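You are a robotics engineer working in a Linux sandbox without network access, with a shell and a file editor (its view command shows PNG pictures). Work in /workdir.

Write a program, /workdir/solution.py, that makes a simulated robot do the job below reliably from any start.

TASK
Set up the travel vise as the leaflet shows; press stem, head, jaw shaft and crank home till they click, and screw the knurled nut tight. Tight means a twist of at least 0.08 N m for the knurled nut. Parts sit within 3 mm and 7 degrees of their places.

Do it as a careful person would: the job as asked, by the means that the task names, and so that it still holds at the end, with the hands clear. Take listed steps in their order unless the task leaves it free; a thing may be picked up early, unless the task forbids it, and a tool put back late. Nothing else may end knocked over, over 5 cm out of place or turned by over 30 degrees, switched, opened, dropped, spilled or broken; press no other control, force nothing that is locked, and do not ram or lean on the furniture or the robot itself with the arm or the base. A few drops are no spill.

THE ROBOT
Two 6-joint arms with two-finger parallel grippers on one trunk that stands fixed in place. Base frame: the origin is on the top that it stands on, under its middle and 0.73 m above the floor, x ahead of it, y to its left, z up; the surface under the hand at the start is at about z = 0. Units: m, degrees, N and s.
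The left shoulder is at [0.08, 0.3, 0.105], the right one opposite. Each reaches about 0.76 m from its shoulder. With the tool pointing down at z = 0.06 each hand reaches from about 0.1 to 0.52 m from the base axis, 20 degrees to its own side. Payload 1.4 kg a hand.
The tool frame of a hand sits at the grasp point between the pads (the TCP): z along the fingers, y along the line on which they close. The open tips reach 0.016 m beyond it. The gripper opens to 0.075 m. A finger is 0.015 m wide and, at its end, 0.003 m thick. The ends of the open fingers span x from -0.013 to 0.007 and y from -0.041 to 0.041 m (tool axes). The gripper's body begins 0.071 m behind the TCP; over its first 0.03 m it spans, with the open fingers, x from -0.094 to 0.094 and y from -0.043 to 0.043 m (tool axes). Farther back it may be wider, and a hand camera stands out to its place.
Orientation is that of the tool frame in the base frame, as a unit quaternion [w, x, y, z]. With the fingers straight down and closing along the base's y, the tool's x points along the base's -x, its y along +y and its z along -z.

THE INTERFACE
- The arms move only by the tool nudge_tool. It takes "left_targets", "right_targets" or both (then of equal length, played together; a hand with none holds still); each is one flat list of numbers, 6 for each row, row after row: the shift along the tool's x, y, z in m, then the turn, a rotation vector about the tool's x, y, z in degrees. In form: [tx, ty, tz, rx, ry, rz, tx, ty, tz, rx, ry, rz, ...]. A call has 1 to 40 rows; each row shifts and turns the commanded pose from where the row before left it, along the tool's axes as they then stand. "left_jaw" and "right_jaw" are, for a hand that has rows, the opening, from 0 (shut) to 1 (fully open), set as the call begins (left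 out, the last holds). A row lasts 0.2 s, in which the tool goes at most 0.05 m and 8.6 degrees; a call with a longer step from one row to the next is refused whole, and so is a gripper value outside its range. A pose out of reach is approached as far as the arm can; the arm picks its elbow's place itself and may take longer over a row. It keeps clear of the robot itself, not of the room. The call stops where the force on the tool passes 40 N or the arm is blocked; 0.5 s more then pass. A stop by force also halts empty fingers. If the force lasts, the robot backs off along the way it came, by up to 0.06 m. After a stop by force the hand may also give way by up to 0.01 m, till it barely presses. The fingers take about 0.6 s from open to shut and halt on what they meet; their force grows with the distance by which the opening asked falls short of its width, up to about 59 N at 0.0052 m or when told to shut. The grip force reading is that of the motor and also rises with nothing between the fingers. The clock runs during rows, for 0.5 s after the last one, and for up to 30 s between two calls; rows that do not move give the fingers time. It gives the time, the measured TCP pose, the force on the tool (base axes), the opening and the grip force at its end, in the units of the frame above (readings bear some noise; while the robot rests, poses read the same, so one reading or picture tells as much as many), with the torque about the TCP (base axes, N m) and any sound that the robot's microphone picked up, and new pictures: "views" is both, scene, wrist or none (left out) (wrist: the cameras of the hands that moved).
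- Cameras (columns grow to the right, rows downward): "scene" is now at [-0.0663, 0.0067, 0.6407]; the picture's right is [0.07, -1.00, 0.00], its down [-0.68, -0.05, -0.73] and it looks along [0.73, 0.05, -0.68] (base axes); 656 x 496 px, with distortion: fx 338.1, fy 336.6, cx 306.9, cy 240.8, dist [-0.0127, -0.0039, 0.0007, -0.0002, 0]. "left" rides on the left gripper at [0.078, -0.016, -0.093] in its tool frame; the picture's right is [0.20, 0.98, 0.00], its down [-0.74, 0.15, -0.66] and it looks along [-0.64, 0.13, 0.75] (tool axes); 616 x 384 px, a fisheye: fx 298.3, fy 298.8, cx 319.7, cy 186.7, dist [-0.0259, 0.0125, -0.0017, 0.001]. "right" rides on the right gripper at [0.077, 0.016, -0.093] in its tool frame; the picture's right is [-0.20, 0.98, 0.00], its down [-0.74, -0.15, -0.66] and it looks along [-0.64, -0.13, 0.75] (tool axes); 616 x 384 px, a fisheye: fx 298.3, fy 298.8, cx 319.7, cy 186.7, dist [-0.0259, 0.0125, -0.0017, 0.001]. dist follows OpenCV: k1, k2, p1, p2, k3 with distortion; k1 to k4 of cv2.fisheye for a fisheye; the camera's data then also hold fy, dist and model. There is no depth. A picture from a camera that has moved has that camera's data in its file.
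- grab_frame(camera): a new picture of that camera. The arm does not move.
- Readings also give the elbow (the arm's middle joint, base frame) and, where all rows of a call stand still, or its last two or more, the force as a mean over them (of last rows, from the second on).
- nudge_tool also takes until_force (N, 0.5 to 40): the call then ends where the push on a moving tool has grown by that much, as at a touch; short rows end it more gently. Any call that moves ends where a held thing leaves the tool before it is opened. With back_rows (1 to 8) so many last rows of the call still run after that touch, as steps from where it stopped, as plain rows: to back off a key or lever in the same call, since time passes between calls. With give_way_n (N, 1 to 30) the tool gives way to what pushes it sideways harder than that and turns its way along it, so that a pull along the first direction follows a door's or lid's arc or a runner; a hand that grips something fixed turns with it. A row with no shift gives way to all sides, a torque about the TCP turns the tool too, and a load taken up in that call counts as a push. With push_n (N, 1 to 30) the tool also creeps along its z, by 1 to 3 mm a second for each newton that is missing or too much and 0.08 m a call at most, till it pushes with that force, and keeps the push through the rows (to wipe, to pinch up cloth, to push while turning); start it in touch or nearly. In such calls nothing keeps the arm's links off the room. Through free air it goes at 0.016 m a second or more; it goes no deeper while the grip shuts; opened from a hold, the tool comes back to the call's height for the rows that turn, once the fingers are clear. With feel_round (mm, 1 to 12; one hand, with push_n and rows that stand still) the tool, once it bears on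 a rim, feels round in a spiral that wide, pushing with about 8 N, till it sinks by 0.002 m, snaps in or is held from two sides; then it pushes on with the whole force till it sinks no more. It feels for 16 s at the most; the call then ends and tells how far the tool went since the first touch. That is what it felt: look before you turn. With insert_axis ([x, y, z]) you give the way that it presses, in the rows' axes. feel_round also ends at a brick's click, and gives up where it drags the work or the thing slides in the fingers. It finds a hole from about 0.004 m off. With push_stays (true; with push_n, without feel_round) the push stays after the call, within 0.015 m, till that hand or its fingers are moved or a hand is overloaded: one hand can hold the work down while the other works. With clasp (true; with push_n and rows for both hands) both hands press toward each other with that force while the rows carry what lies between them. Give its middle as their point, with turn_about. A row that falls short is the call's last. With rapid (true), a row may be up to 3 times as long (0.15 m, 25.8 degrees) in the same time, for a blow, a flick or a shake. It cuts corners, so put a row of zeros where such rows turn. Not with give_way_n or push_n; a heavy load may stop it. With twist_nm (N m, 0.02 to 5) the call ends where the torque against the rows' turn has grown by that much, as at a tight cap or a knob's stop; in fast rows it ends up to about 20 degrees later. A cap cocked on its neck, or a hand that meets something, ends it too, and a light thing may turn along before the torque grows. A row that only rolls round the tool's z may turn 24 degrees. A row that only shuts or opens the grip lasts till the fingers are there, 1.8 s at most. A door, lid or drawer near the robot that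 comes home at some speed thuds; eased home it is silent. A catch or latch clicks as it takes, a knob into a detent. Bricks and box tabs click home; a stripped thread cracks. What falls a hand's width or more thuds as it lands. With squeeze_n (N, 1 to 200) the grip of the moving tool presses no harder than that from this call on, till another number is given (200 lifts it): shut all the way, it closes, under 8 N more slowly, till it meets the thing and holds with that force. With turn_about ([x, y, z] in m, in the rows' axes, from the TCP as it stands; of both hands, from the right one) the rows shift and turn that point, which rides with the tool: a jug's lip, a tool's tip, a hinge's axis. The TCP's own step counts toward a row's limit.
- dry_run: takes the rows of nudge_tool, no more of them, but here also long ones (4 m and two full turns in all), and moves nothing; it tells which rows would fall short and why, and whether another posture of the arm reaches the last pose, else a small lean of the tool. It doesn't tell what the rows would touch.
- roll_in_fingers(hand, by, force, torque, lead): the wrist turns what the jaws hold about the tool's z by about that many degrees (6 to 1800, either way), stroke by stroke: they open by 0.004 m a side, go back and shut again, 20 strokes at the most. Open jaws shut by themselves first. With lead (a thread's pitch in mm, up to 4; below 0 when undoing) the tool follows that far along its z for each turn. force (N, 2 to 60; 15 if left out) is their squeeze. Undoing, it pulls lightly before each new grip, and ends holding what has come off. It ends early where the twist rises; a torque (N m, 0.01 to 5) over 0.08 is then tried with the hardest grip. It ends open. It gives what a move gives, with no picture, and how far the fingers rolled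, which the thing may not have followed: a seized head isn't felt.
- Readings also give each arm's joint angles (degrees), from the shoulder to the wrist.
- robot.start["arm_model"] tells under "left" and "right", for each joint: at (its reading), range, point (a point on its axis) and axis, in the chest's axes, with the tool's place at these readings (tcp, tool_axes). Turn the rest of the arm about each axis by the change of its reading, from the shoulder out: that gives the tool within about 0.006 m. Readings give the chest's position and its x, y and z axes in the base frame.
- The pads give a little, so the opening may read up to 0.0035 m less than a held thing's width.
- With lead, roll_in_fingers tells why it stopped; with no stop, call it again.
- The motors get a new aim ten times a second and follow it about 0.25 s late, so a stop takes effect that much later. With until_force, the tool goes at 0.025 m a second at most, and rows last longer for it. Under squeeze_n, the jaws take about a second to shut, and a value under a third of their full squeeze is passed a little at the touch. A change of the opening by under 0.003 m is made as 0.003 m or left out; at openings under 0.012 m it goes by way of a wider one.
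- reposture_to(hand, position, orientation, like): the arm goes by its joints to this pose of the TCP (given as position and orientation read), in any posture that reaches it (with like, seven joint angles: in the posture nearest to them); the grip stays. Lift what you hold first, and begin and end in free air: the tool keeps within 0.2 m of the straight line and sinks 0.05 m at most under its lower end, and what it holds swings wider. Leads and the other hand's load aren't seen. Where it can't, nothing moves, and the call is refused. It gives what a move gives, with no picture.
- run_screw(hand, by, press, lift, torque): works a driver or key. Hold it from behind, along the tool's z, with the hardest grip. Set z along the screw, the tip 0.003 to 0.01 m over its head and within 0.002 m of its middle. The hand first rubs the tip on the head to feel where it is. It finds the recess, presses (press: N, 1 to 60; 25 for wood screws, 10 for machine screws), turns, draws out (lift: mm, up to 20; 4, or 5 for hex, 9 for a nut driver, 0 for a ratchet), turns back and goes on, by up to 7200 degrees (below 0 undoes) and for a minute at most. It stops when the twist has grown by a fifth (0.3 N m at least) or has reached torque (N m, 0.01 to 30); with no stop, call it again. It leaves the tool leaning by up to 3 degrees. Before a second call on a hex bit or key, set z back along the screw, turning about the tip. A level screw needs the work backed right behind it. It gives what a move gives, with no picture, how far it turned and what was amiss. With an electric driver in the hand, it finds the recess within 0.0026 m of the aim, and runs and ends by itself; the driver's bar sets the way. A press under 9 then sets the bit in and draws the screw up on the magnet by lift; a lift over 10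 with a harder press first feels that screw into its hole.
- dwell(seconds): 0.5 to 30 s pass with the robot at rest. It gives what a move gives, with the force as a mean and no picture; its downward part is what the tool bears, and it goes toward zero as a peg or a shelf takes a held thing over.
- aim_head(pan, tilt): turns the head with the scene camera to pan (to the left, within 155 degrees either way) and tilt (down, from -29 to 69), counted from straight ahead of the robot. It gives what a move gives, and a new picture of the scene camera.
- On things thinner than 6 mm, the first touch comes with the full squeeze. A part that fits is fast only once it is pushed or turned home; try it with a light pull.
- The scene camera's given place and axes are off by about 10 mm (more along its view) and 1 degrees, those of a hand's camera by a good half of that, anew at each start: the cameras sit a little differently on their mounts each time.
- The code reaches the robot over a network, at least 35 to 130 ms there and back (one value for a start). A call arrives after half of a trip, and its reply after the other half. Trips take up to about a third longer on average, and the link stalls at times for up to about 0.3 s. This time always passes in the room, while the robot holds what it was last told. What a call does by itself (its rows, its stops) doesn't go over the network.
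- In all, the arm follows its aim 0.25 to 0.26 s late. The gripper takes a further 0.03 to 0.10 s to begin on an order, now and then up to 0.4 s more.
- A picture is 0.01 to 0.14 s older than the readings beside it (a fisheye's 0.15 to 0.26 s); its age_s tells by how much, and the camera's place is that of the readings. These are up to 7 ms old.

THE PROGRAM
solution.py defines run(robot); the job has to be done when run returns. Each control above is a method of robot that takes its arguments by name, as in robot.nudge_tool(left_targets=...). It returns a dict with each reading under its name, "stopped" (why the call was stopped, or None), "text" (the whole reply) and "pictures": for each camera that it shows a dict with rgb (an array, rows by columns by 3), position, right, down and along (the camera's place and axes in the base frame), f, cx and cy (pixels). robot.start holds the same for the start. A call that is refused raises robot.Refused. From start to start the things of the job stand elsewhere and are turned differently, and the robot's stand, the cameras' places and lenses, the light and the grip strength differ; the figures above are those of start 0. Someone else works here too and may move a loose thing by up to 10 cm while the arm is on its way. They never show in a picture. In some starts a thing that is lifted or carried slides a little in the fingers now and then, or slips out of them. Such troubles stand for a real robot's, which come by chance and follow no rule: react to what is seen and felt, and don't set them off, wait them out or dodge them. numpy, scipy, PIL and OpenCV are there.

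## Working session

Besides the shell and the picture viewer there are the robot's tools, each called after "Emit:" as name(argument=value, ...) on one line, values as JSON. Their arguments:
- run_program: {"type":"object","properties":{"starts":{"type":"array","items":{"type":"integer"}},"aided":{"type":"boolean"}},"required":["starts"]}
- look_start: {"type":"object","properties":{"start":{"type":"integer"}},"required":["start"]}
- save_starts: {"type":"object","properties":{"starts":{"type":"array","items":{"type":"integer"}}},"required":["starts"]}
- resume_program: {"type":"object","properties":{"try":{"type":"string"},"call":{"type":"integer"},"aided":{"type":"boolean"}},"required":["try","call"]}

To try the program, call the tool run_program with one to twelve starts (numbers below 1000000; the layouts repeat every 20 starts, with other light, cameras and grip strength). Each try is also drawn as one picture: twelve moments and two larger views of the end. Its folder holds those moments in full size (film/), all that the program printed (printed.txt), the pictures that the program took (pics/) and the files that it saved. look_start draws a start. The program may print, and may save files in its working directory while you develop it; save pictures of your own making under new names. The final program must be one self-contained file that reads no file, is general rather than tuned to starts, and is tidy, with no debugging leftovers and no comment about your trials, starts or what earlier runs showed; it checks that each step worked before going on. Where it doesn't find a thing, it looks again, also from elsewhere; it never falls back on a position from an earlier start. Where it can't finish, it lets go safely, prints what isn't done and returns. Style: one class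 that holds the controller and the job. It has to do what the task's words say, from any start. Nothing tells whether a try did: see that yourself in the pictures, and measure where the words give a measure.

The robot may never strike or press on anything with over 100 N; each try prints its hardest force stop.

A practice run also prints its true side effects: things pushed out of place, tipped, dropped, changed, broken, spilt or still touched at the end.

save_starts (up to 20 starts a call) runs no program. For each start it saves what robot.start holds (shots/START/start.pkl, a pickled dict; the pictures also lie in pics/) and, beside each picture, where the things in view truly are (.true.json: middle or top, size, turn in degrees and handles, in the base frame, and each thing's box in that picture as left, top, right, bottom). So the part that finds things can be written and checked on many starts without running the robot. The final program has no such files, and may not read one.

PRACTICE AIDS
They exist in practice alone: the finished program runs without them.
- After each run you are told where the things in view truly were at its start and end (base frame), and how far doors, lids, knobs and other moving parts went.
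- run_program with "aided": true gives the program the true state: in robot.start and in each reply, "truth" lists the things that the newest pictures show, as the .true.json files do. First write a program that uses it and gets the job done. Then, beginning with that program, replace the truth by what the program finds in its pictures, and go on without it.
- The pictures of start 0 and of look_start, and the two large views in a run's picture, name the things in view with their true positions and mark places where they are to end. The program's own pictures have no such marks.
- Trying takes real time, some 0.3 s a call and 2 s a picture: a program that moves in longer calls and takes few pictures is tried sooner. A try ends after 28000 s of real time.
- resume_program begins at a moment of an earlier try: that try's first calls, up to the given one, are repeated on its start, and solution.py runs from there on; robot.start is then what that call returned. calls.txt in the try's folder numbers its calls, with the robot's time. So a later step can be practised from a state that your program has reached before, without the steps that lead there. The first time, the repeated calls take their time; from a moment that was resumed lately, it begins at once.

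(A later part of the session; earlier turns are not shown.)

```bash
cd /workdir && sed -n 1,480p solution.py
```

```text
"""Sets up the travel vise as its leaflet shows.

Every part has a model of convex solids. The models are fitted to the edges and colours of the pictures, and
one Kalman filter holds the parts' poses together with the errors of the joints and of the cameras' mounts.
Grips and paths are planned against the same models. Lengths are in metres; the models are given in mm.
"""
import itertools
import re
from types import SimpleNamespace as Record

import cv2
import numpy as np
from scipy.sparse.csgraph import connected_components
from scipy.spatial import ConvexHull, KDTree
from scipy.spatial.distance import cdist
from scipy.spatial.transform import Rotation

MM = 0.001
DEG = np.pi / 180
X, Y, Z = np.eye(3)


# ---------------------------------------------------------------- poses

def unit(v):
    return v / (np.linalg.norm(v, axis=-1, keepdims=True) + 1e-12)


def pose(rotation=np.eye(3), position=(0, 0, 0)):
    m = np.eye(4)
    m[:3, :3], m[:3, 3] = rotation, position
    return m


def shift(vector):
    return pose(position=vector)


def turn(axis, degrees):
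    return pose(cv2.Rodrigues(np.asarray(axis, float) * degrees * DEG)[0])


def inverse(m):
    return pose(m[:3, :3].T, -m[:3, :3].T @ m[:3, 3])


def carry(m, points):
    return points @ m[:3, :3].T + m[:3, 3]


def from_twist(twist):
    """The pose of a twist: a rotation vector, then a shift."""
    return pose(cv2.Rodrigues(np.array(twist[:3], float))[0], twist[3:])


def to_twist(m):
    return np.r_[Rotation.from_matrix(m[:3, :3]).as_rotvec(), m[:3, 3]]


def skew(v):
    return np.array([[0, -v[2], v[1]], [v[2], 0, -v[0]], [-v[1], v[0], 0.0]])


def adjoint(m):
    """Takes a small twist from the frame m into the frame in which m is given."""
    a = np.zeros((6, 6))
    a[:3, :3] = a[3:, 3:] = m[:3, :3]
    a[3:, :3] = skew(m[:3, 3]) @ m[:3, :3]
    return a


def spread(degrees, millimetres):
    """The covariance of a twist."""
    return np.diag(np.r_[np.ones(3) * degrees * DEG, np.ones(3) * millimetres * MM] ** 2)


def gap(a, b):
    """How far two poses are apart, in metres and degrees."""
    twist = to_twist(inverse(a) @ b)
    return np.linalg.norm(twist[3:]), np.linalg.norm(twist[:3]) / DEG


def heading(m):
    return np.arctan2(m[1, 0], m[0, 0]) / DEG


# ---------------------------------------------------------------- models

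DARK, BRASS, RED, BLUE, STEEL, WHITE, BROWN = range(7)


def solid(points, colour):
    """The convex hull of points (mm), with its faces and edges."""
    points = np.asarray(points, float) * MM
    hull = ConvexHull(points)
    normals = hull.equations[:, :3]
    edges = []
    for i, corners in enumerate(hull.simplices):
        for k, j in enumerate(hull.neighbors[i]):
            if j > i and normals[i] @ normals[j] < 0.9995:
                edges.append((*points[np.delete(corners, k)], normals[i], normals[j]))
    _, first = np.unique(np.round(hull.equations, 5) + 0.0, axis=0, return_index=True)
    corners = points[hull.vertices]
    middle = (corners.min(0) + corners.max(0)) / 2
    return Record(planes=hull.equations[first], corners=corners, edges=edges, colour=colour, middle=middle,
                  radius=np.linalg.norm(corners - middle, axis=1).max(),
                  triangles=points[hull.simplices], normals=normals)


def box(xs, ys, zs, colour):
    return solid(list(itertools.product(xs, ys, zs)), colour)


def ring(axis, at, radius, centre=(0, 0, 0), sides=28):
    """The corners (mm) of a circle about a coordinate axis; of a square, if it has four sides."""
    angles = (np.arange(sides) + 0.5) * 2 * np.pi / sides
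    radius = radius * (np.sqrt(2) if sides == 4 else 1.003)
    flat = np.c_[np.full(sides, at), radius * np.cos(angles), radius * np.sin(angles)]
    return np.roll(flat, int(np.argmax(axis)), axis=1) + centre


def turned(axis, profile, colour, centre=(0, 0, 0), sides=28):
    """A solid of revolution from (place along the axis, radius) pairs."""
    return solid(np.vstack([ring(axis, at, radius, centre, sides) for at, radius in profile]), colour)


def model(solids, holes=()):
    """Points along the edges and on the faces of a thing. A hole is its rim, its outward normal and its colour."""
    rows = []

    def add_edge(a, b, left, right, colour, kind):
        length = np.linalg.norm(b - a)
        count = int(np.ceil(length / np.clip(length / 14, 1.3 * MM, 6 * MM)))
        for t in (np.arange(count) + 0.5) / count:
            rows.append(np.r_[a + t * (b - a), (b - a) / length, left, right, length / count, colour, kind])

    for s in solids:
        for a, b, left, right in s.edges:
            add_edge(a, b, left, right, s.colour, left @ right < 0.8)
    for rim, normal, colour in holes:
        for a, b in zip(rim * MM, np.roll(rim, 1, axis=0) * MM):
            add_edge(a, b, normal, normal, colour, 2)
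    edges = np.array(rows)
    edges = edges[depth_in(solids, edges[:, :3]) < 0.1 * MM]
    triangles = np.vstack([s.triangles for s in solids])
    area = np.linalg.norm(np.cross(triangles[:, 1] - triangles[:, 0], triangles[:, 2] - triangles[:, 0]), axis=1)
    random = np.random.default_rng(0)
    chosen = np.searchsorted(np.cumsum(area), (np.arange(500) + 0.5) / 500 * area.sum())
    spots = np.einsum('nk,nkd->nd', random.dirichlet([1.5] * 3, len(chosen)), triangles[chosen])
    normals = np.vstack([s.normals for s in solids])[chosen]
    colours = np.concatenate([np.full(len(s.triangles), s.colour) for s in solids])[chosen]
    bare = depth_in(solids, spots + 0.3 * MM * normals) < 0
    for rim, normal, _ in holes:
        bare &= np.linalg.norm(spots - rim.mean(0) * MM, axis=1) > np.linalg.norm(rim[0] - rim.mean(0)) * MM
    corners = np.vstack([s.corners for s in solids])
    middle = (corners.min(0) + corners.max(0)) / 2
    return Record(solids=solids, points=edges[:, :3], tangents=edges[:, 3:6], left=edges[:, 6:9],
                  right=edges[:, 9:12], lengths=edges[:, 12], colours=edges[:, 13].astype(int),
                  kinds=edges[:, 14].astype(int), spots=spots[bare], spot_normals=normals[bare],
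                  spot_colours=colours[bare], corners=corners, middle=middle,
                  radius=np.linalg.norm(corners - middle, axis=1).max())


def depth_in(solids, points):
    """How deep points lie in the solids; negative outside."""
    return np.max([-(points @ s.planes[:, :3].T + s.planes[:, 3]).max(-1) for s in solids], axis=0)


def blocked(solids, eye, points, grow=-0.15 * MM):
    """Which of the lines from the eye to the points pass through a solid."""
    hit = np.zeros(len(points), bool)
    rays = points - eye
    lengths = np.linalg.norm(rays, axis=1)
    for s in solids:
        along = np.clip(rays @ (s.middle - eye) / lengths ** 2, 0, 1)
        near = np.nonzero(~hit & (np.linalg.norm(eye + along[:, None] * rays - s.middle, axis=1)
                                  < s.radius + abs(grow)))[0]
        if len(near):
            rate = rays[near] @ s.planes[:, :3].T + 1e-12
            t = (grow - s.planes[:, :3] @ eye - s.planes[:, 3]) / rate
            enter, leave = np.where(rate < 0, t, 0).max(1), np.where(rate > 0, t, 1).min(1)
            hit[near] = np.maximum(enter, 0) < np.minimum(leave, 1)
    return hit


def collar(colour):
    return turned(Z, [(0, 11), (13, 11)], colour, sides=4)


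def bar(start, end, colour):
    """The arm of a collar between two points (x, y)."""
    start, end = np.array(start, float), np.array(end, float)
    side = unit(end - start)[::-1] * [4, -4]
    return solid([(*(p + k * side), z) for p in (start, end) for k in (1, -1) for z in (0, 4)], colour)


def wire(start, end):
    return solid(np.vstack([ring(Z, p[2], 1.5, (p[0], p[1], 0), 6) for p in (start, end)]), STEEL)


def square_hole(at, normal, colour):
    return ring(Z, at, 5.3, sides=4), normal, colour


MODELS = {
    'pedestal': model([box((-30, 100), (-45, 45), (0, 8.5), DARK), turned(Z, [(8.5, 15.3), (32, 13)], DARK)],
                      [square_hole(32, Z, DARK)]),
    'stem': model([turned(Z, [(0, 3.8), (2, 5), (86, 5)], STEEL, sides=4),
                   turned(Z, [(86, 5), (94, 5)], RED, sides=4),
                   turned(Z, [(94, 5), (110, 5), (112, 3.8)], STEEL, sides=4)]),
    'sleeve': model([turned(Z, [(0, 10.1), (0.9, 11), (35.1, 11), (36, 10.1)], BRASS)],
                    [square_hole(36, Z, BRASS), square_hole(0, -Z, BRASS)]),
    'rest': model([collar(RED), bar((11, 0), (138, 0), RED), wire((135, 0, 4), (135, 0, 33.5)),
                   wire((135, 0, 33.5), (135, 11, 44)), wire((135, 0, 33.5), (135, -11, 44))],
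                  [square_hole(13, Z, RED), square_hole(0, -Z, RED)]),
    'screen': model([collar(BLUE), bar((8, 4.1), (95, 46.2), BLUE), box((62, 122), (44.5, 48.1), (0, 65.2), WHITE)],
                    [square_hole(13, Z, BLUE), square_hole(0, -Z, BLUE)]),
    'head': model([solid([(x, a * y, b * z) for x in (-19, 19) for y, z in ((11, 6.7), (6.7, 10.3))
                          for a in (1, -1) for b in (1, -1)], DARK),
                   box((-10.9, 10.9), (-10.9, 10.9), (-27.8, -10.3), DARK), turned(X, [(19, 9.7), (22, 9.7)], BRASS),
                   turned(Z, [(10.3, 2.5), (18.2, 2.5)], STEEL, sides=14)],
                  [(ring(X, -19, 5.1), -X, DARK), (ring(X, 22, 5.1), X, BRASS), square_hole(-27.8, -Z, DARK)]),
    'shaft': model([turned(X, [(-51.3, 3.8), (-48.5, 4.9), (0, 4.9)], STEEL), turned(X, [(0, 9), (6.8, 9)], STEEL),
                    turned(X, [(6.8, 7), (27.8, 7)], STEEL), turned(X, [(27.8, 9), (41.5, 9)], BRASS),
                    turned(X, [(41.5, 5.6), (54, 5), (69.7, 1.5)], DARK)]),
    'crank': model([turned(X, [(-13.8, 10), (0, 10)], BRASS), box((-5.8, 0), (-5, 5), (-37.8, -8), BRASS),
                    turned(X, [(-23.8, 6), (-5.8, 6)], BROWN, centre=(0, 0, -32))], [(ring(X, 0, 5), X, BRASS)]),
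    'nut': model([turned(Z, [(0, 9), (13.7, 9)], BRASS)], [(ring(Z, 0, 3), -Z, BRASS)]),
    'holder': model([box((-23, 23), (-16, 16), (-4, -2), WHITE), box((-11, 11), (-11, 11), (-2, 16), WHITE)]),
    'cradle': model([box((-45, 43.5), (-14, 14), (-24, -21), WHITE), box((-38, -32), (-8.3, 8.3), (-21, 0), WHITE),
                     box((32, 38), (-12.4, 12.4), (-21, 0), WHITE)]),
    'leaflet': model([solid([(x, y, z) for y in (-210, 210) for x, z in ((0, 1), (134, 265), (137, 263), (3, 0))],
                            WHITE)]),
}


def finger(side):
    """The finger on one side of the tool's y axis, with its pad at y = 0."""
    def section(z, far, inner, outer):
        return [(x, side * y, z) for x in (7.3, far) for y in (inner, outer)]
    knuckle, root = section(-9.6, -27.1, 0.9, 7.4), section(-45, -60.2, 3.4, 21.8)
    return [solid(section(16, -3.2, 0.1, 2.8) + section(11.2, -8.5, 0.1, 3.7) + knuckle, DARK),
            solid(knuckle + root, DARK), solid(root + section(-53, -76, 3.4, 25) + section(-61.2, -90, 3.4, 25), DARK)]


def open_fingers(opening):
    """A model of both fingers with only those edges that stand free against the room."""
    shape = model([solid((s.corners + side * Y * opening / 2) / MM, DARK)
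                   for side in (1, -1) for s in finger(side)[:2]])
    shape.kinds[:] = 0
    shape.lengths[shape.points[:, 2] < -44.5 * MM] = 0
    return shape


def links(side):
    """The solids of an arm, for each frame of its chain."""
    return {0: [turned(Z, [(0, 48), (145, 55)], DARK, sides=8)],
            1: [box((-38, 38), (-40, 40), (0, 300), WHITE)],
            2: [box((-95, 40), (-55, 55), (-40, 80), DARK), box((-90, -30), (-32, 32), (80, 275), WHITE)],
            3: [box((-88, 30), (-36, 36), (-32, 32), DARK), box((-88, -35), (-32, 32), (32, 104), DARK)],
            6: [box((-94, 9), (-46, 46), (-88, -61), DARK),
                turned(Z, [(-196, 32), (-88, 32)], DARK, centre=(-44, 0, 0), sides=8),
                box((58, 96), (16 * side - 18, 16 * side + 18), (-118, -75), DARK),
                box((-15, 60), (16 * side - 16, 16 * side + 16), (-125, -103), DARK)]}


FINGERS = {side: finger(side) for side in (1, -1)}
LINKS = {'left': links(-1), 'right': links(1)}
MAST = [turned(Z, [(0, 54), (42, 54)], DARK, sides=12),
        solid(np.vstack([ring(Z, 60, 36, sides=8), ring(Z, 520, 30, (-100, 0, 0), 4)]), DARK)]
MOUNTS = [box((23, 97), (y - 101, y + 101), (0, 35), DARK) for y in (300, -300)]


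# ---------------------------------------------------------------- pictures

ORIENTATIONS = 8
BLURS = (1.0, 2.2, 4.5, 9.0)


def view_of(picture):
    """A picture with its lens, the camera's pose as it is read, and its edges."""
    rgb = picture['rgb'].astype(np.float32)
    axes = Rotation.from_matrix(np.array([picture['right'], picture['down'], picture['along']]).T).as_matrix()
    plain = cv2.morphologyEx(cv2.GaussianBlur(rgb, (0, 0), 0.7), cv2.MORPH_OPEN, np.ones((3, 3), np.uint8))
    return Record(rgb=rgb, read=pose(axes, picture['position']), focal=np.array([picture['f'], picture['fy']]),
                  centre=np.array([picture['cx'], picture['cy']]), dist=np.array(picture['dist']),
                  fisheye=picture['model'] == 'fisheye', size=np.array(rgb.shape[1::-1]), maps={},
                  slopes=[cv2.Sobel(plain, -1, dx, 1 - dx, scale=0.125) for dx in (1, 0)],
                  light=cv2.GaussianBlur(plain.mean(2), (0, 0), 2) + 40)


def project(view, points):
    """The pixels of points in the camera's frame."""
    k = view.dist
    radial = np.hypot(points[..., 0], points[..., 1]) + 1e-12
    if view.fisheye:
        angle = np.arctan2(radial, points[..., 2])
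        flat = points[..., :2] * (angle * np.polyval([k[3], k[2], k[1], k[0], 1], angle ** 2) / radial)[..., None]
    else:
        flat = points[..., :2] / np.maximum(points[..., 2:], radial[..., None] / 2)
        square = (flat ** 2).sum(-1, keepdims=True)
        lean = k[3:1:-1]
        flat = flat * (np.polyval([k[4], k[1], k[0], 1], square) + 2 * (flat @ lean)[..., None]) + square * lean
    return flat * view.focal + view.centre


def rays_of(view, pixels):
    """The directions, in the camera's frame, in which pixels look."""
    def direction(flat):
        radial = np.linalg.norm(flat, axis=-1, keepdims=True) + 1e-9
        angle = radial if view.fisheye else np.arctan(radial)
        return np.concatenate([flat / radial * np.sin(angle), np.cos(angle)], axis=-1)
    flat = (pixels - view.centre) / view.focal
    for _ in range(4):
        flat = flat + (pixels - project(view, direction(flat))) / view.focal
    return direction(flat)


def in_picture(view, points):
    pixels = project(view, points)
    return ((pixels > 4) & (pixels < view.size - 5)).all(-1) & (unit(points)[..., 2] > 0.55)


def sample(image, pixels):
    grid = pixels.astype(np.float32).reshape(len(pixels), -1, 2)
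    values = cv2.remap(image, grid, None, cv2.INTER_LINEAR, borderMode=cv2.BORDER_REPLICATE)
    return values.reshape(pixels.shape[:-1] + image.shape[2:])


def ramp(values, zero, one):
    return np.clip((values - zero) / (one - zero), 0, 1)


def colour_maps(view):
    """For each colour of the models, how well each pixel fits it."""
    smooth = np.log(cv2.GaussianBlur(view.rgb, (0, 0), 0.8) + 6)
    red, blue = smooth[..., 0] - smooth[..., 1], smooth[..., 2] - smooth[..., 1]
    level = smooth.mean(2)
    level = level - np.percentile(level[::4, ::4], 70)
    grey = ramp(np.hypot(red, blue), 0.38, 0.22)
    return np.array([grey * ramp(level, -0.2, -0.45),
                     ramp(-blue - red, 0.12, 0.28) * ramp(red, -0.15, -0.05) * ramp(red + 0.4 * blue, 0.35, 0.2),
                     ramp(red + 0.7 * blue, 0.25, 0.45),
                     ramp(blue - red, 0.45, 0.7) * ramp(blue, 0.15, 0.3),
                     grey * ramp(level, -0.9, -0.4),
                     grey * ramp(level, -0.4, -0.1),
                     ramp(red, 0.15, 0.25) * ramp(red, 0.8, 0.6)])


def edge_evidence(across, along, light):
    """How much the slopes across and along a line speak for an edge there, from 0 to 1."""
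    strength = np.maximum(across - along, 0) / light ** 2
    return strength / (strength + 0.04 ** 2)


def maps_of(view, level):
    """Edge evidence by orientation, and the colour maps, both widened for a search at this level."""
    if level not in view.maps:
        if level == 0:
            gx, gy = view.slopes
            xx, xy, yy = ((a * b).sum(2) for a, b in ((gx, gx), (gx, gy), (gy, gy)))
            edges = []
            for angle in np.arange(ORIENTATIONS) * np.pi / ORIENTATIONS:
                c, s = np.float32(np.cos(angle)), np.float32(np.sin(angle))
                across = c * c * xx + 2 * c * s * xy + s * s * yy
                edges.append(edge_evidence(across, 2 * (xx + yy - across), view.light))
            view.maps[0] = np.concatenate([edges, colour_maps(view)]).astype(np.float32)
        else:
            size = 2 * int(BLURS[level] * 0.5) + 1
            view.maps[level] = np.array([
                cv2.GaussianBlur(cv2.dilate(m, np.ones((size, size), np.uint8)) if i < ORIENTATIONS else m,
                                 (0, 0), BLURS[level] * 0.5) for i, m in enumerate(maps_of(view, 0))])
    return view.maps[level]


def pixel_motion(view, place, points):
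    """The pixels of a thing's points, and how they move with a twist of the thing."""
    seen = carry(place, points)
    pixels = project(view, seen)
    by_shift = np.stack([(project(view, seen + 1e-5 * place[:3, i]) - pixels) / 1e-5 for i in range(3)], -1)
    return pixels, np.concatenate([np.cross(points[:, None], by_shift), by_shift], -1)


def screen_of(solids, place, margin):
    """Solids at a place in the camera's frame, as something that hides what lies behind it."""
    middles = carry(place, np.array([s.middle for s in solids]))
    sines = (np.array([s.radius for s in solids]) + margin) / np.linalg.norm(middles, axis=1)
    return Record(solids=solids, back=inverse(place), margin=margin, toward=unit(middles),
                  cosines=np.where(sines < 1, np.sqrt(np.abs(1 - sines ** 2)), -1))


def hidden(points, others):
    """Which points in the camera's frame lie behind one of the screens."""
    hit, rays = np.zeros(len(points), bool), unit(points)
    for other in others:
        ahead = (rays @ other.toward.T > other.cosines).any(0)
        if ahead.any():
            hit |= blocked(itertools.compress(other.solids, ahead), other.back[:3, 3], carry(other.back, points),
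                           other.margin)
    return hit


def outline(view, shape, place, others=()):
    """The edges and face spots of a thing that the camera sees, and their share of all that face it."""
    eye = inverse(place)[:3, 3]

    toward = unit(eye - shape.points)
    left, right = (toward * shape.left).sum(1), (toward * shape.right).sum(1)
    rim = left * right <= 0
    index = np.nonzero(rim | ((shape.kinds > 0) & (np.minimum(left, right) > 0.15)))[0]
    facing = (unit(eye - shape.spots) * shape.spot_normals).sum(1)
    spots = np.nonzero(facing > 0.2)[0]
    both = np.vstack([shape.points[index], shape.spots[spots]])
    bare = ~blocked(shape.solids, eye, both)
    visible = bare & in_picture(view, carry(place, both)) & ~hidden(carry(place, both), others)
    index, spots = index[visible[:len(index)]], spots[visible[len(index):]]
    points = shape.points[index]
    pixels, motion = pixel_motion(view, place, points)
    tangents = np.einsum('nij,nj->ni', motion[:, :, 3:], shape.tangents[index])
    lengths = np.linalg.norm(tangents, axis=1) * shape.lengths[index]
    normals = unit(tangents[:, ::-1] * [1, -1])
    outward = unit(np.cross(toward[index], shape.tangents[index]))
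    outward *= np.sign((outward * (shape.left + shape.right)[index]).sum(1, keepdims=True) + 1e-9)
    normals *= np.sign(np.einsum('ni,nij,nj->n', normals, motion[:, :, 3:], outward))[:, None]
    beside = points + outward * np.linalg.norm(eye - points, axis=1, keepdims=True) * 2 / view.focal[0]
    outer = rim[index] & ~blocked(shape.solids, eye, eye + 3 * (beside - eye), 0)
    return Record(points=points, pixels=pixels, motion=motion, normals=normals, lengths=lengths, outer=outer,
                  weights=lengths * np.where(outer | (shape.kinds[index] == 2), 1, 0.35), index=index,
                  colours=shape.colours[index], spots=shape.spots[spots], spot_colours=shape.spot_colours[spots],
                  spot_weights=facing[spots], share=visible.sum() / max(bare.sum(), 1))


def probes(view, seen, place, count):
    """Where to read the maps to score a fit: pixels, their motion, the maps' numbers and weights."""
    def spaced(weights, number):
        return np.searchsorted(np.cumsum(weights), (np.arange(number) + 0.5) / number * weights.sum())
    e = spaced(seen.weights, count)
    angle = np.arctan2(seen.normals[e, 1], seen.normals[e, 0])
    groups = [(seen.pixels[e], seen.motion[e], np.rint(angle / np.pi * ORIENTATIONS).astype(int) % ORIENTATIONS, 0.6)]
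    if len(seen.spots):
        shares = np.bincount(seen.spot_colours, seen.spot_weights)[seen.spot_colours]
        s = spaced(seen.spot_weights / np.sqrt(shares), count // 2)
        groups.append((*pixel_motion(view, place, seen.spots[s]), ORIENTATIONS + seen.spot_colours[s], 0.4))
    distinct = seen.lengths * (seen.outer & (seen.colours < STEEL))
    if distinct.any():
        o = spaced(distinct, count // 2)
        groups.append((seen.pixels[o] + 3.5 * seen.normals[o], seen.motion[o], ORIENTATIONS + seen.colours[o], -0.2))
    pixels, motion, layers = (np.concatenate([g[i] for g in groups]) for i in range(3))
    return pixels, motion, layers, np.concatenate([np.full(len(g[0]), g[3] / len(g[0])) for g in groups])


def scores(view, level, probe, twists):
    pixels, motion, layers, weights = probe
    moved = (twists @ motion.reshape(-1, 6).T).astype(np.float32) + (pixels.ravel() + 0.5).astype(np.float32)
    u, v = (np.clip(moved[:, i::2].astype(np.int32), 0, view.size[i] - 1) for i in range(2))
    return maps_of(view, level).ravel()[(layers * view.size[1] + v) * view.size[0] + u] @ weights


def search(view, shape, place, covariance, others=(), particles=1200):
    """The best scoring twist within the covariance, by a swarm that narrows from coarse to fine."""
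    seen = outline(view, shape, place, others)
    if seen.lengths.sum() < 15:
        return np.zeros(6), -1.0
    probe = probes(view, seen, place, 100)
    random = np.random.default_rng(0)
    root = np.linalg.cholesky(covariance)
    effect = probe[1].reshape(-1, 6) @ root
    gains, axes = np.linalg.eigh(effect.T @ effect / len(effect))
    first = min(np.searchsorted(BLURS, np.sqrt(gains[-1]) / 3), len(BLURS) - 1)
    swarm = random.normal(size=(2 * particles, 6)) * 1.2
    swarm[0] = 0
    for level in [first] + [k for k in range(first, -1, -1) for _ in range(2)]:
        value = scores(view, level, probe, swarm @ root.T) - 0.004 * (swarm ** 2).sum(1)
        best = swarm[np.argsort(-value)[:particles // 20]]
        steps = random.normal(size=(particles, 6)) / np.sqrt(3 + np.abs(gains) / (0.6 * BLURS[level]) ** 2) @ axes.T
        swarm = np.vstack([best, best[random.integers(len(best), size=particles)] + steps])
    return root @ best[0], value.max()


def refine(view, shape, prior, covariance, twist, others=()):
```

```bash
cd /workdir && sed -n 480,915p solution.py
```

```text
def refine(view, shape, prior, covariance, twist, others=()):
    """Fits the edges to a fraction of a pixel. Gives the pose, its information matrix and its score."""
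    stiffness = np.zeros((7, 7))
    stiffness[:6, :6], stiffness[6, 6] = np.linalg.inv(covariance), 1 / 0.3 ** 2
    place, swell = prior @ from_twist(twist), 0.0
    for reach in (3.5, 2.5, 2.0, 1.5):
        seen = outline(view, shape, place, others)
        if seen.lengths.sum() < 15:
            return None
        offsets = np.arange(-reach - 0.5, reach + 0.6, 0.5)
        line = seen.pixels[:, None] + offsets[:, None] * seen.normals[:, None]
        gx, gy = (sample(g, line) for g in view.slopes)
        across = ((gx * seen.normals[:, :1, None] + gy * seen.normals[:, 1:, None]) ** 2).sum(2)
        along = (gx ** 2 + gy ** 2).sum(2) - across
        slope = np.sqrt(across)
        peaks = (slope[:, 1:-1] >= slope[:, :-2]) & (slope[:, 1:-1] > slope[:, 2:])
        peak = 1 + np.argmax(peaks * slope[:, 1:-1] * np.exp(-(offsets[1:-1] / reach) ** 2), axis=1)
        n = np.arange(len(peak))
        before, top, after = (slope[n, peak + i] for i in (-1, 0, 1))
        found = offsets[peak] + np.clip(0.25 * (after - before) / np.maximum(2 * top - before - after, 1e-6), -0.5, 0.5)
        trust = peaks.any(1) * edge_evidence(across[n, peak], 2 * along[n, peak], sample(view.light, seen.pixels))
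        rows = np.c_[np.einsum('ni,nij->nj', seen.normals, seen.motion), seen.outer]
        weights = trust * seen.weights / max(6, seen.weights.sum() / 50) / 0.35 ** 2
        state = np.r_[to_twist(inverse(prior) @ place), 0]
        step = np.r_[np.zeros(6), swell]
        for _ in range(4):
            robust = weights / (1 + ((found - rows @ step) / (0.35 * reach)) ** 2) ** 2
            information = rows.T @ (rows * robust[:, None])
            step = np.linalg.solve(information + stiffness, rows.T @ (robust * found) - stiffness @ state)
        pull = rows.T @ (robust * (found - rows @ step))
        place, swell = place @ from_twist(step[:6]), step[6]
    share = information[:6, 6] / (information[6, 6] + stiffness[6, 6])
    misses = found - rows @ step
    matched = trust * np.exp(-(misses / 1.2) ** 2)
    colour = scores(view, 0, probes(view, seen, place, 160), step[None, :6])[0]
    return Record(place=place, information=information[:6, :6] - np.outer(share, information[6, :6]), pull=pull[:6],
                  edges=matched @ seen.weights / seen.weights.sum(), score=colour, seen=seen,
                  holes=matched @ (seen.weights * (shape.kinds[seen.index] == 2)) / seen.weights.sum())


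def match(view, shape, prior, covariance, others=(), particles=600):
    """Searches and refines; a weak fit that lies far from the prior is searched once more from there."""
    fit = refine(view, shape, prior, covariance, search(view, shape, prior, covariance, others, particles)[0], others)
    if 0.4 < quality(fit) < 0.78 and np.greater(gap(prior, fit.place), (2 * MM, 2)).any():
        twist = search(view, shape, fit.place, covariance / 3, others, particles)[0]
        twist = to_twist(inverse(prior) @ fit.place @ from_twist(twist))
        fit = max(fit, refine(view, shape, prior, covariance, twist, others), key=quality)
    return fit


def quality(fit):
    return -1.0 if fit is None else (fit.edges + fit.score) / 2


# ---------------------------------------------------------------- arms

HANDS = ('left', 'right')
JOINTS = [0, 1, 3, 4, 5, 6]
SHOULDER, UPPER_ARM, FOREARM, WRIST = np.array([(20, 0, 105.1), (0, 0, 264), (-60, 0, 245), (0, 0, 73.9)]) * MM
TIP = np.array([44.1, 0, 166.4]) * MM
STIFFNESS = np.array([80, 80, 80, 10, 10, 10.0])


def rotations(axis, angles):
    k = skew(axis)
    angles = np.asarray(angles)[..., None, None]
    return np.eye(3) + np.sin(angles) * k + (1 - np.cos(angles)) * (k @ k)


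def chain(base, q):
    """The frames of the six joints and of the tool. The angles may be stacked."""
    frames = np.zeros(q.shape[:-1] + (7, 4, 4))
    rotation, position = np.eye(3), base
    links = zip((0 * X, SHOULDER, UPPER_ARM, FOREARM, WRIST, 0 * X), (Z, Y, Y, Y, X, Z))
    for i, (link, axis) in enumerate(links):
        position = position + rotation @ link
        rotation = rotation @ rotations(axis, q[..., i] - (i == 4) * np.pi / 2)
        frames[..., i, :3, :3], frames[..., i, :3, 3] = rotation, position
    frames[..., 6, :3, :3], frames[..., 6, :3, 3] = rotation, position + rotation @ TIP
    frames[..., 3, 3] = 1
    return frames


def tool_at(base, q):
    return chain(base, q)[..., 6, :, :]


def angles_for(base, tool):
    """The joint angles that bring the tool to a pose; the elbow is straight where that is too far away."""
    wrist = tool[..., :3, 3] - tool[..., :3, :3] @ TIP - base
    swing = np.arctan2(wrist[..., 1], wrist[..., 0])
    r = rotations(Z, -swing) @ tool[..., :3, :3]
    pitch = np.arctan2(r[..., 0, 2], r[..., 2, 2]) % (2 * np.pi)
    out = np.hypot(wrist[..., 0], wrist[..., 1]) - SHOULDER[0] - WRIST[2] * np.sin(pitch)
    up = wrist[..., 2] - SHOULDER[2] - WRIST[2] * np.cos(pitch)
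    a, b = UPPER_ARM[2], np.linalg.norm(FOREARM)
    bend = np.arccos(np.clip((out ** 2 + up ** 2 - a * a - b * b) / (2 * a * b), -1, 1))
    shoulder = np.arctan2(out, up) - np.arctan2(b * np.sin(bend), a + b * np.cos(bend))
    elbow = bend - np.arctan2(FOREARM[0], FOREARM[2])
    return np.stack([swing, shoulder, elbow, pitch - shoulder - elbow, np.arccos(np.clip(r[..., 1, 2], -1, 1)),
                     np.arctan2(r[..., 1, 0], r[..., 1, 1])], -1)


def jacobian(base, q):
    """The twist of the tool in the base frame for each joint."""
    frames = chain(base, q)[:6]
    axes = np.array([frame[:3, :3] @ axis for frame, axis in zip(frames, (Z, Y, Y, Y, X, Z))])
    return np.c_[axes, np.cross(frames[:, :3, 3], axes)].T


def other_hand(hand):
    return HANDS[hand == 'left']


# ---------------------------------------------------------------- finding things

REGION = np.array([[0.07, -0.62], [0.68, 0.52]])
LOOKOUTS = np.array([*itertools.product((0.2, 0.36, 0.52), (0, -0.18, 0.18, -0.36, 0.34), [0]),
                     (0.07, 0.15, 0), (0.07, -0.15, 0)])
TUMBLED, WIDE = 8, 3200
SPHERE = [turn(Z, 137.5 * k)[:3, :3] @ turn(Y, np.arccos((k - 19.5) / 20) / DEG)[:3, 2] for k in range(40)]


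def resting(name, up):
    """A thing's model, and its pose when it rests on the table with this direction up."""
    rotation = Rotation.align_vectors([Z], [unit(np.array(up, float))])[0].as_matrix()
    return Record(shape=MODELS[name], pose=pose(rotation, -Z * (MODELS[name].corners @ rotation[2]).min()), stand=None)


def standing(name, stand, slid=False):
    """The same for a thing in its stand. If it has slid there, the stand is left out of the model."""
    shape = MODELS[name] if slid else model(MODELS[name].solids + MODELS[stand].solids)
    return Record(shape=shape, pose=resting(stand, Z).pose, stand=stand)


def looks(colour, anchor, area, period, stances, knocked=()):
    """How a thing shows: a colour, a point (mm) that has it, the least area (mm2) of it there, the turn after which
    it looks the same, the ways in which it is laid out, and the ways in which it may lie after a fall."""
    return Record(colour=colour, anchor=np.array(anchor) * MM, area=area, period=period, stances=stances,
                  knocked=list(knocked))


LOOKS = {
    'pedestal': looks(DARK, (35, 0, 8), 900, 360, [resting('pedestal', Z)]),
    'screen': looks(BLUE, (0, 0, 9), 100, 360, [resting('screen', Z)],
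                    [resting('screen', up) for up in ((0.45, -0.89, 0), (-0.45, 0.89, 0), (0, 0.69, -0.73), -Y)]),
    'rest': looks(RED, (0, 0, 9), 100, 360, [resting('rest', Z)],
                  [resting('rest', up) for up in ((-0.05, 0.98, 0.19), (-0.05, -0.98, 0.19), (0.21, 0, -0.98))]),
    'shaft': looks(BRASS, (35, 0, 0), 40, 360, [standing('shaft', 'cradle')],
                   [resting('shaft', Z), standing('shaft', 'cradle', slid=True)]),
    'stem': looks(RED, (0, 0, 90), 10, 360, [standing('stem', 'holder')], [resting('stem', X)]),
    'head': looks(DARK, (0, 0, -5), 200, 360, [resting('head', up) for up in (Y, -Y, Z)],
                  [resting('head', up) for up in (X, -X, (-0.85, 0, 0.52), (0.91, 0, 0.42))]),
    'crank': looks(BRASS, (-7, 0, 0), 50, 360, [resting('crank', up) for up in ((0, 1, 0.125), (0, -1, 0.125), -X)],
                   [resting('crank', (0.96, 0, -0.27))]),
    'sleeve': looks(BRASS, (0, 0, 18), 100, 90, [resting('sleeve', Z)], [resting('sleeve', X)]),
    'nut': looks(BRASS, (0, 0, 7), 40, 1, [resting('nut', Z)], [resting('nut', X), resting('nut', -Z)]),
}


def table_spread(world, anchor, degrees, millimetres, lean):
    """The covariance of a thing that may turn about a point and slide on the table."""
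    to_own = adjoint(shift(anchor) @ pose(world[:3, :3].T))
    return to_own @ spread([lean, lean, degrees], [millimetres, millimetres, lean]) @ to_own.T


def at_height(camera, rays, height):
    """Where rays of a camera reach a height over the table, in its own frame."""
    return rays * ((height - camera[2, 3]) / (rays @ camera[2, :3]))[..., None]


def guesses_at(view, camera, look, stance, spots, tumbled):
    """For each turn of a stance, its best pose and score with the anchor on one of these spots."""
    step, places, tips = 15, 80, np.outer((-5, 0, 5), Z * DEG)
    if tumbled:
        step, places, tips = 30, 12, np.random.default_rng(0).uniform(-17, 17, (80, 3)) * DEG
    back, middle = inverse(camera), spots.mean(0)
    level = 1 if np.linalg.norm(middle - camera[:3, 3]) > 0.3 else 2
    moves = np.array([np.r_[tip, spot - middle] for tip in tips for spot in spots[::len(spots) // places + 1]])
    for yaw in range(0, look.period if abs(stance.pose[2, 2]) > 0.9 else 360, step):
        world = shift(middle) @ turn(Z, yaw) @ shift(-carry(stance.pose, look.anchor)) @ stance.pose
        seen = outline(view, stance.shape, back @ world)
        if seen.share > 0.5 and seen.lengths.sum() > 15:
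            twists = moves @ adjoint(inverse(world) @ shift(middle)).T
            value = scores(view, level, probes(view, seen, back @ world, 50), twists)
            yield value.max(), stance, world @ from_twist(twists[value.argmax()])


def detect(view, camera, look, stances, others, wanted, tries, lean):
    """Looks for a thing wherever its colour shows, at the places on the table that are wanted. Gives the fits,
    best first; their worth is raised where holes show, and lowered where the colour reaches beyond the thing."""
    mask = maps_of(view, 0)[ORIENTATIONS + look.colour] > 0.3
    every = mask.sum() // 15000 + 1
    patches = cv2.connectedComponents(mask.astype(np.uint8))[1][mask][::every]
    rays = rays_of(view, np.argwhere(mask)[::every, ::-1].astype(float))
    keep = np.nonzero(in_picture(view, rays) & (rays @ camera[2, :3] < -0.2))[0]
    heights = [carry(stance.pose, look.anchor)[2] for stance in stances]
    keep = keep[~hidden(at_height(camera, rays[keep], max(heights)), others)]
    rays, patches, guesses = rays[keep], patches[keep], []
    for stance, height in zip(stances, heights):
        points = carry(camera, at_height(camera, rays, height))
        points = points[wanted(points[:, :2])]
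        cells, member = np.unique(np.floor(points[:, :2] / max(0.04, 0.12 * camera[2, 3])), axis=0, return_inverse=True)
        for spots in (points[member.ravel() == cell] for cell in range(len(cells))):
            pixel = np.linalg.norm(spots.mean(0) - camera[:3, 3]) / view.focal[0]
            if len(spots) * every * pixel ** 2 >= look.area * MM ** 2:
                guesses += guesses_at(view, camera, look, stance, spots, lean >= TUMBLED)
    back, fits, taken = inverse(camera), [], []
    for _, stance, world in sorted(guesses, key=lambda guess: -guess[0]):
        near = [other for other in taken if gap(other @ shift(look.anchor), world @ shift(look.anchor))[0] < 0.02]
        if len(near) > tries / 2 or any(gap(other, world)[1] < 20 for other in near):
            continue
        taken.append(world)
        covariance = table_spread(world, look.anchor, 7, max(lean, 4), lean)
        twist, _ = search(view, stance.shape, back @ world, covariance, others, particles=400)
        fit = refine(view, stance.shape, back @ world, covariance, twist, others)
        if fit is not None and fit.seen.share > 0.5:
            margin = 1.5 * fit.place[2, 3] / view.focal[0]
            inside = hidden(2 * rays, [screen_of(stance.shape.solids, fit.place, margin)])
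            beyond = 1 - inside.sum() / max(np.isin(patches, patches[inside]).sum(), 1)
            shadowy = view.fisheye and look.colour == DARK
            fit.stance, fit.worth = stance, quality(fit) + 0.25 * fit.holes - (0.1 if shadowy else 0.3) * beyond
            fits.append(fit)
        if len(taken) == tries:
            break
    return sorted(fits, key=lambda fit: -fit.worth)


def find_leaflets(view, camera, others):
    """The poses of the boards that stand behind the parts."""
    back, shape, fits = inverse(camera), MODELS['leaflet'], []
    for x, y in itertools.product((0.47, 0.55, 0.63), np.arange(-0.4, 0.7, 0.07)):
        covariance = spread([0.7, 0.7, 2], [30, 25, 4])
        twist, value = search(view, shape, back @ shift([x, y, 0]), covariance, others, particles=300)
        if value > 0.5:
            fit = refine(view, shape, back @ shift([x, y, 0]), covariance, twist, others)
            if quality(fit) > 0.6 and fit.seen.share > 0.4:
                fits.append(fit)
    found = []
    for fit in sorted(fits, key=lambda fit: -quality(fit)):
        if all(gap(fit.place, other.place)[0] > 0.42 for other in found):
            found.append(fit)
    return found


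def opened(mask, size):
    return cv2.morphologyEx(mask.astype(np.uint8), cv2.MORPH_OPEN, np.ones((size, size), np.uint8))


def find_clutter(view, camera, others):
    """Whatever else stands out from the wide surfaces of the table: for each patch a prism about its middle, as high
    as it can be, and the ray on which the camera sees that middle."""
    grid = np.stack(np.meshgrid(*(np.arange(a, b, 2.5 * MM) for a, b in REGION.T), [0], indexing='ij'), -1)[:, :, 0]
    points = carry(inverse(camera), grid)
    top = sample(cv2.GaussianBlur(view.rgb, (0, 0), 0.8), project(view, points)).astype(np.uint8)
    covered = hidden(points.reshape(-1, 3), others).reshape(top.shape[:2]) | ~in_picture(view, points)
    bare = cv2.dilate(covered.astype(np.uint8), np.ones((5, 5), np.uint8)) == 0
    tones, close, usual = (np.log(cv2.medianBlur(top, size) + 15.0) @ (np.eye(3) - 0.2) for size in (1, 11, 41))
    odd = bare & (KDTree(usual[::12, ::12][bare[::12, ::12]]).query(tones)[0] > 0.17)
    surfaces = usual[::8, ::8][(bare & (np.linalg.norm(close - usual, axis=2) < 0.05))[::8, ::8]]
    difference, nearest = KDTree(surfaces).query(tones)
    kinds, apart = connected_components(cdist(surfaces, surfaces) < 0.08)[1][nearest], bare.copy()
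    for kind in np.unique(kinds):
        alike = bare & (kinds == kind) & (difference < 0.22)
        count, patches = cv2.connectedComponents((alike | ~bare).astype(np.uint8))
        apart &= ~(alike & (np.bincount(patches[alike], minlength=count) > WIDE)[patches])
    count, patches = cv2.connectedComponents(opened(odd, 3) | opened(apart, 5))
    found = []
    for patch in (grid[patches == k] for k in range(1, count)):
        away = np.linalg.norm(patch[:, :2] - camera[:2, 3], axis=1)
        height, middle = min(np.ptp(away) * camera[2, 3] / away.max(), 0.045), patch.mean(0)
        if 12 < len(patch) < 2 * WIDE:
            prism = solid((np.vstack([patch, patch + height * Z]) - middle) / MM, DARK)
            found.append(Record(solids=[prism], ray=carry(inverse(camera), middle)))
    return found
# ---------------------------------------------------------------- grips and fits

PAD = np.array([0, 0, 9]) * MM
WIDEST = 0.075
LEANS = {'crank': 40, 'nut': 30, 'rest': 20, 'screen': 20, 'sleeve': 20, 'head': 10}
STEEPEST = {'stem': 35, 'sleeve': 48, 'nut': 23}
HANDLES = {'pedestal': [(0, 0, 20)], 'rest': [(0, 0, 7), (45, 0, 2), (100, 0, 2)],
           'screen': [(0, 0, 7), (45, 22, 2), (92, 46, 50)], 'shaft': [(17, 0, 0), (-25, 0, 0), (48, 0, 0)],
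           'stem': [(0, 0, 56), (0, 0, 20), (0, 0, 92)]}
WEIGHTS = {'pedestal': 7.5, 'stem': 0.8, 'sleeve': 0.8, 'shaft': 0.8}


def balls(solids, slacks):
    """Balls (centre, radius) that cover the solids and stand out from each by its slack (mm) at most."""
    found = []
    for s, slack in zip(solids, np.broadcast_to(slacks, len(solids)) * MM):
        low, high = s.corners.min(0), s.corners.max(0)
        step = max(slack, (np.prod(high - low) / 2500) ** (1 / 3))
        ticks = [np.linspace(a, b, int((b - a) / step) + 3) for a, b in zip(low, high)]
        grid = np.array(list(itertools.product(*ticks)))
        points = np.vstack([grid[depth_in([s], grid) > -1e-6], s.corners])
        radii = depth_in([s], points) + slack
        covers = cdist(points, points) <= radii[:, None]
        bare = np.ones(len(points), bool)
        while bare.any():
            best = np.argmax(covers[:, bare].sum(1))
            found.append(np.r_[points[best], radii[best]])
            bare &= ~covers[best]
    return np.array(found)


FINGER_BALLS = balls(FINGERS[1], [2, 5, 8])
LINK_BALLS = {hand: {k: balls(solids, 9 if k == 6 else 16) for k, solids in LINKS[hand].items()} for hand in LINKS}
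HULLS = {name: MODELS[name].corners[ConvexHull(MODELS[name].corners).vertices] for name in LOOKS}
LOAD_BALLS = {name: balls(MODELS[name].solids, 7 if name == 'pedestal' else 3) for name in LOOKS}


def hand_balls(hand, opening):
    finger_balls = FINGER_BALLS + [0, opening / 2, 0, 0]
    return np.vstack([LINK_BALLS[hand][6], finger_balls, finger_balls * [1, -1, 1, 1]])


def distance_to(solids, place, spheres, reach=0.06):
    """The least distance between solids and each of a stack of sets of balls, up to a reach."""
    centres, radii = carry(inverse(place), spheres[..., :3]), spheres[..., 3]
    least = np.full(radii.shape, reach)
    for s in solids:
        outside = np.maximum(s.corners.min(0) - centres, centres - s.corners.max(0))
        near = outside.max(-1) < radii + reach
        apart = np.maximum(np.linalg.norm(np.maximum(outside[near], 0), axis=1) - 1e-9, -depth_in([s], centres[near]))
        least[near] = np.minimum(least[near], apart - radii[near])
    return least.min(-1)


def grips(name, *pinches):
    """The tool's poses in a part's frame for pinches: a point, the directions across, the width, a cost, and how far
    the pads stay short of the point (all in mm)."""
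    found = []
    face = np.array([(x, 0, z) for z in np.arange(-10, 16.5, 2) for x in np.linspace(7, max(0.88 * z - 18.4, -28), 9)])
    face[:, 0] = np.minimum(face[:, 0], 7) * MM
    face[:, 2] *= MM
    for point, directions, width, cost, shallow in pinches:
        for across, sign, angle in itertools.product(directions, (1, -1), range(0, 360, 10)):
            start = Rotation.align_vectors([sign * across, Z if abs(across[2]) < 0.9 else X], [Y, Z], [1e3, 1])[0]
            tool = pose(start.as_matrix(), np.array(point) * MM) @ turn(Y, angle) @ shift(-PAD - shallow * MM * Z)
            pads = carry(tool, np.vstack([face + k * Y * width * MM / 2 for k in (1, -1)]))
            found.append((tool, width * MM, cost, depth_in(MODELS[name].solids, pads).max() < 0.6 * MM))
    poses, widths, costs, fitting = map(np.array, zip(*found))
    return Record(poses=poses[fitting], widths=widths[fitting], costs=costs[fitting])


def loose_grips(name, world):
    """Pinches from all sides on a part as it lies. They need not fit its faces, and one finger may come to it first."""
    shape, found = MODELS[name], []
    handles = np.array(HANDLES.get(name, [shape.middle / MM])) * MM
    attitudes = range(0, 360, 15), range(110, 251, 10), (0, -12, 12)
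    for k, yaw, lean, tilt in itertools.product(range(len(handles)), *attitudes):
        point = carry(world, handles[k])
        tool = shift(point) @ turn(Z, yaw + heading(world)) @ turn(Y, lean) @ turn(X, tilt) @ shift(-PAD)
        points = carry(inverse(tool) @ world, shape.points)
        across = points[(np.abs(points[:, 0] + 0.01) < 0.022) & (points[:, 2] < 0.02), 1]
        for aside in (0, -0.01, 0.01) if len(across) else ():
            width, grip = np.ptp(across) + 2 * abs(aside), tool @ shift(((across.min() + across.max()) / 2 + aside) * Y)
            tips = np.array(list(itertools.product((-0.004, 0.007), (-width / 2 - 0.008, width / 2 + 0.008), [0.016])))
            grip[2, 3] += max(min(3 * MM, 0.6 * point[2]) - carry(grip, tips)[:, 2].min(), 0)
            if width < WIDEST - 0.012 and carry(grip, tips)[:, 2].reshape(2, 2).min(0).max() < 1.6 * point[2]:
                found.append((inverse(world) @ grip, width, abs(tilt) / 8 + width / 0.02 + (k > 0), handles[k]))
    poses, widths, costs, handles = map(np.array, zip(*found or [(np.eye(4), 0, np.inf, 0 * X)]))
    return Record(poses=poses, widths=widths, costs=costs, handles=handles)


def overturned(name, ups):
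    """By how many degrees a part with these of its directions up is turned from the ways in which it is laid out."""
    usual = np.array([stance.pose[2, :3] for stance in LOOKS[name].stances])
    return np.arccos(np.clip(ups @ usual.T, -1, 1)).min(-1) / DEG


def steep(name, poses):
    """Whether grips come from above enough to press a part home or to turn it."""
    return poses[..., 2, 2] < -np.cos(STEEPEST[name] * DEG)


def around(axis, first, angles):
    return [turn(axis, angle)[:3, :3] @ first for angle in angles]


LEVEL = around(Z, X, range(0, 180, 15))
GRIPS = {
    'pedestal': grips('pedestal', ((0, 0, 19), (X,), 30, 0, 0), ((0, 0, 19), around(Z, X, (-10, 10)), 30, 0.5, 0)),
    'stem': grips('stem', ((0, 0, 68), (X, Y), 10, 0, 0), ((0, 0, 98), (X, Y), 10, 0.5, 0),
                  *(((k, 0, z), (Y,), 10, 1.5, 0) for k in (5, 6.5) for z in (68, 98))),
    'sleeve': grips('sleeve', ((0, 0, 22), LEVEL, 22, 0, 0), ((2, 0, 22), (Y,), 22, 1, 0)),
    'rest': grips('rest', ((0, 0, 10.5), (Y,), 22, 0, 0), ((0, 0, 14), (X,), 22, 2, 0)),
    'screen': grips('screen', ((0, 0, 10.5), (Y,), 22, 0, 0), ((0, 0, 14), (X,), 22, 2, 0),
                    ((85, 46.3, 52), (Y,), 3.6, 2, 0)),
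    'head': grips('head', ((0, 0, -1), (Y,), 22, 0, 1.5), ((1.5, 0, 0), (X,), 41, 0.5, 1.5)),
    'shaft': grips('shaft', *(((17, 0, 0) + 3.5 * up, (np.cross(up, X),), 14, 0, 0)
                              for up in around(X, Z, range(-30, 31, 15))), ((34.6, 0, 0), (Y,), 18, 0.5, 0)),
    'crank': grips('crank', ((-8, 0, 0), (Y,), 20, 0, 2.5), ((-6.9, 0, 0), (X,), 13.8, 1, 2.5),
                   *(((-6.5, 1.3 * k, -13.9), (unit(Z - 0.125 * k * Y),), 47.8, 1, 2.5) for k in (1, -1))),
    'nut': grips('nut', ((0, 0, 11), LEVEL, 18, 0, 0), ((3, 0, 7), (Y,), 18, 2, 0), ((0, 0, 1.5), (Y,), 18, 2, 0),
                 ((0, 0, 12.5), (Y,), 18, 2, 0)),
}


def fit_on(parent, seat, way, travel, mouth, clicks=False, turns=1):
    """Where (mm) a part sits on another, the way and the travel by which it gets there, the point of it that meets
    the other first, whether it clicks, and in how many turns about its way it may sit."""
    return Record(parent=parent, seats=[shift(np.array(seat) * MM) @ turn(way, k * 360 / turns) for k in range(turns)],
                  way=way, travel=travel * MM, mouth=np.array(mouth) * MM, clicks=clicks)


FITS = {
    'stem': fit_on('pedestal', (0, 0, 10), -Z, 22, (0, 0, 0), True, 4),
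    'sleeve': fit_on('pedestal', (0, 0, 32), -Z, 90, (0, 0, 0), False, 4),
    'rest': fit_on('pedestal', (0, 0, 68.5), -Z, 53.5, (0, 0, 0)),
    'screen': fit_on('pedestal', (0, 0, 82), -Z, 40, (0, 0, 0)),
    'head': fit_on('pedestal', (0, 0, 134), -Z, 15.8, (0, 0, -27.8), True),
    'shaft': fit_on('head', (22, 0, 0), -X, 51.3, (-51.3, 0, 0), True, 24),
    'crank': fit_on('head', (-21, 0, 0), X, 8.3, (0, 0, 0), True),
    'nut': fit_on('head', (0, 0, 10.3), -Z, 7.9, (0, 0, 0), False, 12),
}
BRACING = {'shaft': Record(hand='left', part='head', width=22, lean=15),
           'crank': Record(hand='right', part='shaft', width=18, lean=55)}
STROKE, SHORTEST_STROKE, TIGHT = 140, 60, 0.08

# ---------------------------------------------------------------- the robot and the job

EYES = {'left': 'left eye', 'right': 'right eye', 'scene': 'scene eye'}
PLAY = np.radians([0.06, 0.1, 0.1, 0.15, 0.15, 0.15])
INSET = np.radians([[4, 4, 25, 4, 12, 4], [-4, -4, -4, -4, -12, -4]])
PARKED = {'left': np.radians([25, -25, 95, 75, 90, 0]), 'right': np.radians([-25, -25, 95, 75, 90, 0])}
SITE = shift([0.185, -0.06, 0]) @ turn(Z, -76)
WORK_ROOM = [box((-135, 190), (-60, 60), (0, 100), DARK)]
HOVER, LIFT, HOME, PLATE, ALOOF, REGRIP = 0.04, 0.03, 0.005, 0.0085, 0.02, 3.0
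STANDS = ('holder', 'cradle')
FLEX, STRONGEST, SURE, DOUBTFUL = 0.25 * MM, 32, 0.56, 0.47


class ViseBuilder:
    """Keeps a filtered picture of the arms and the parts, plans and drives the arms, and does the job.
```

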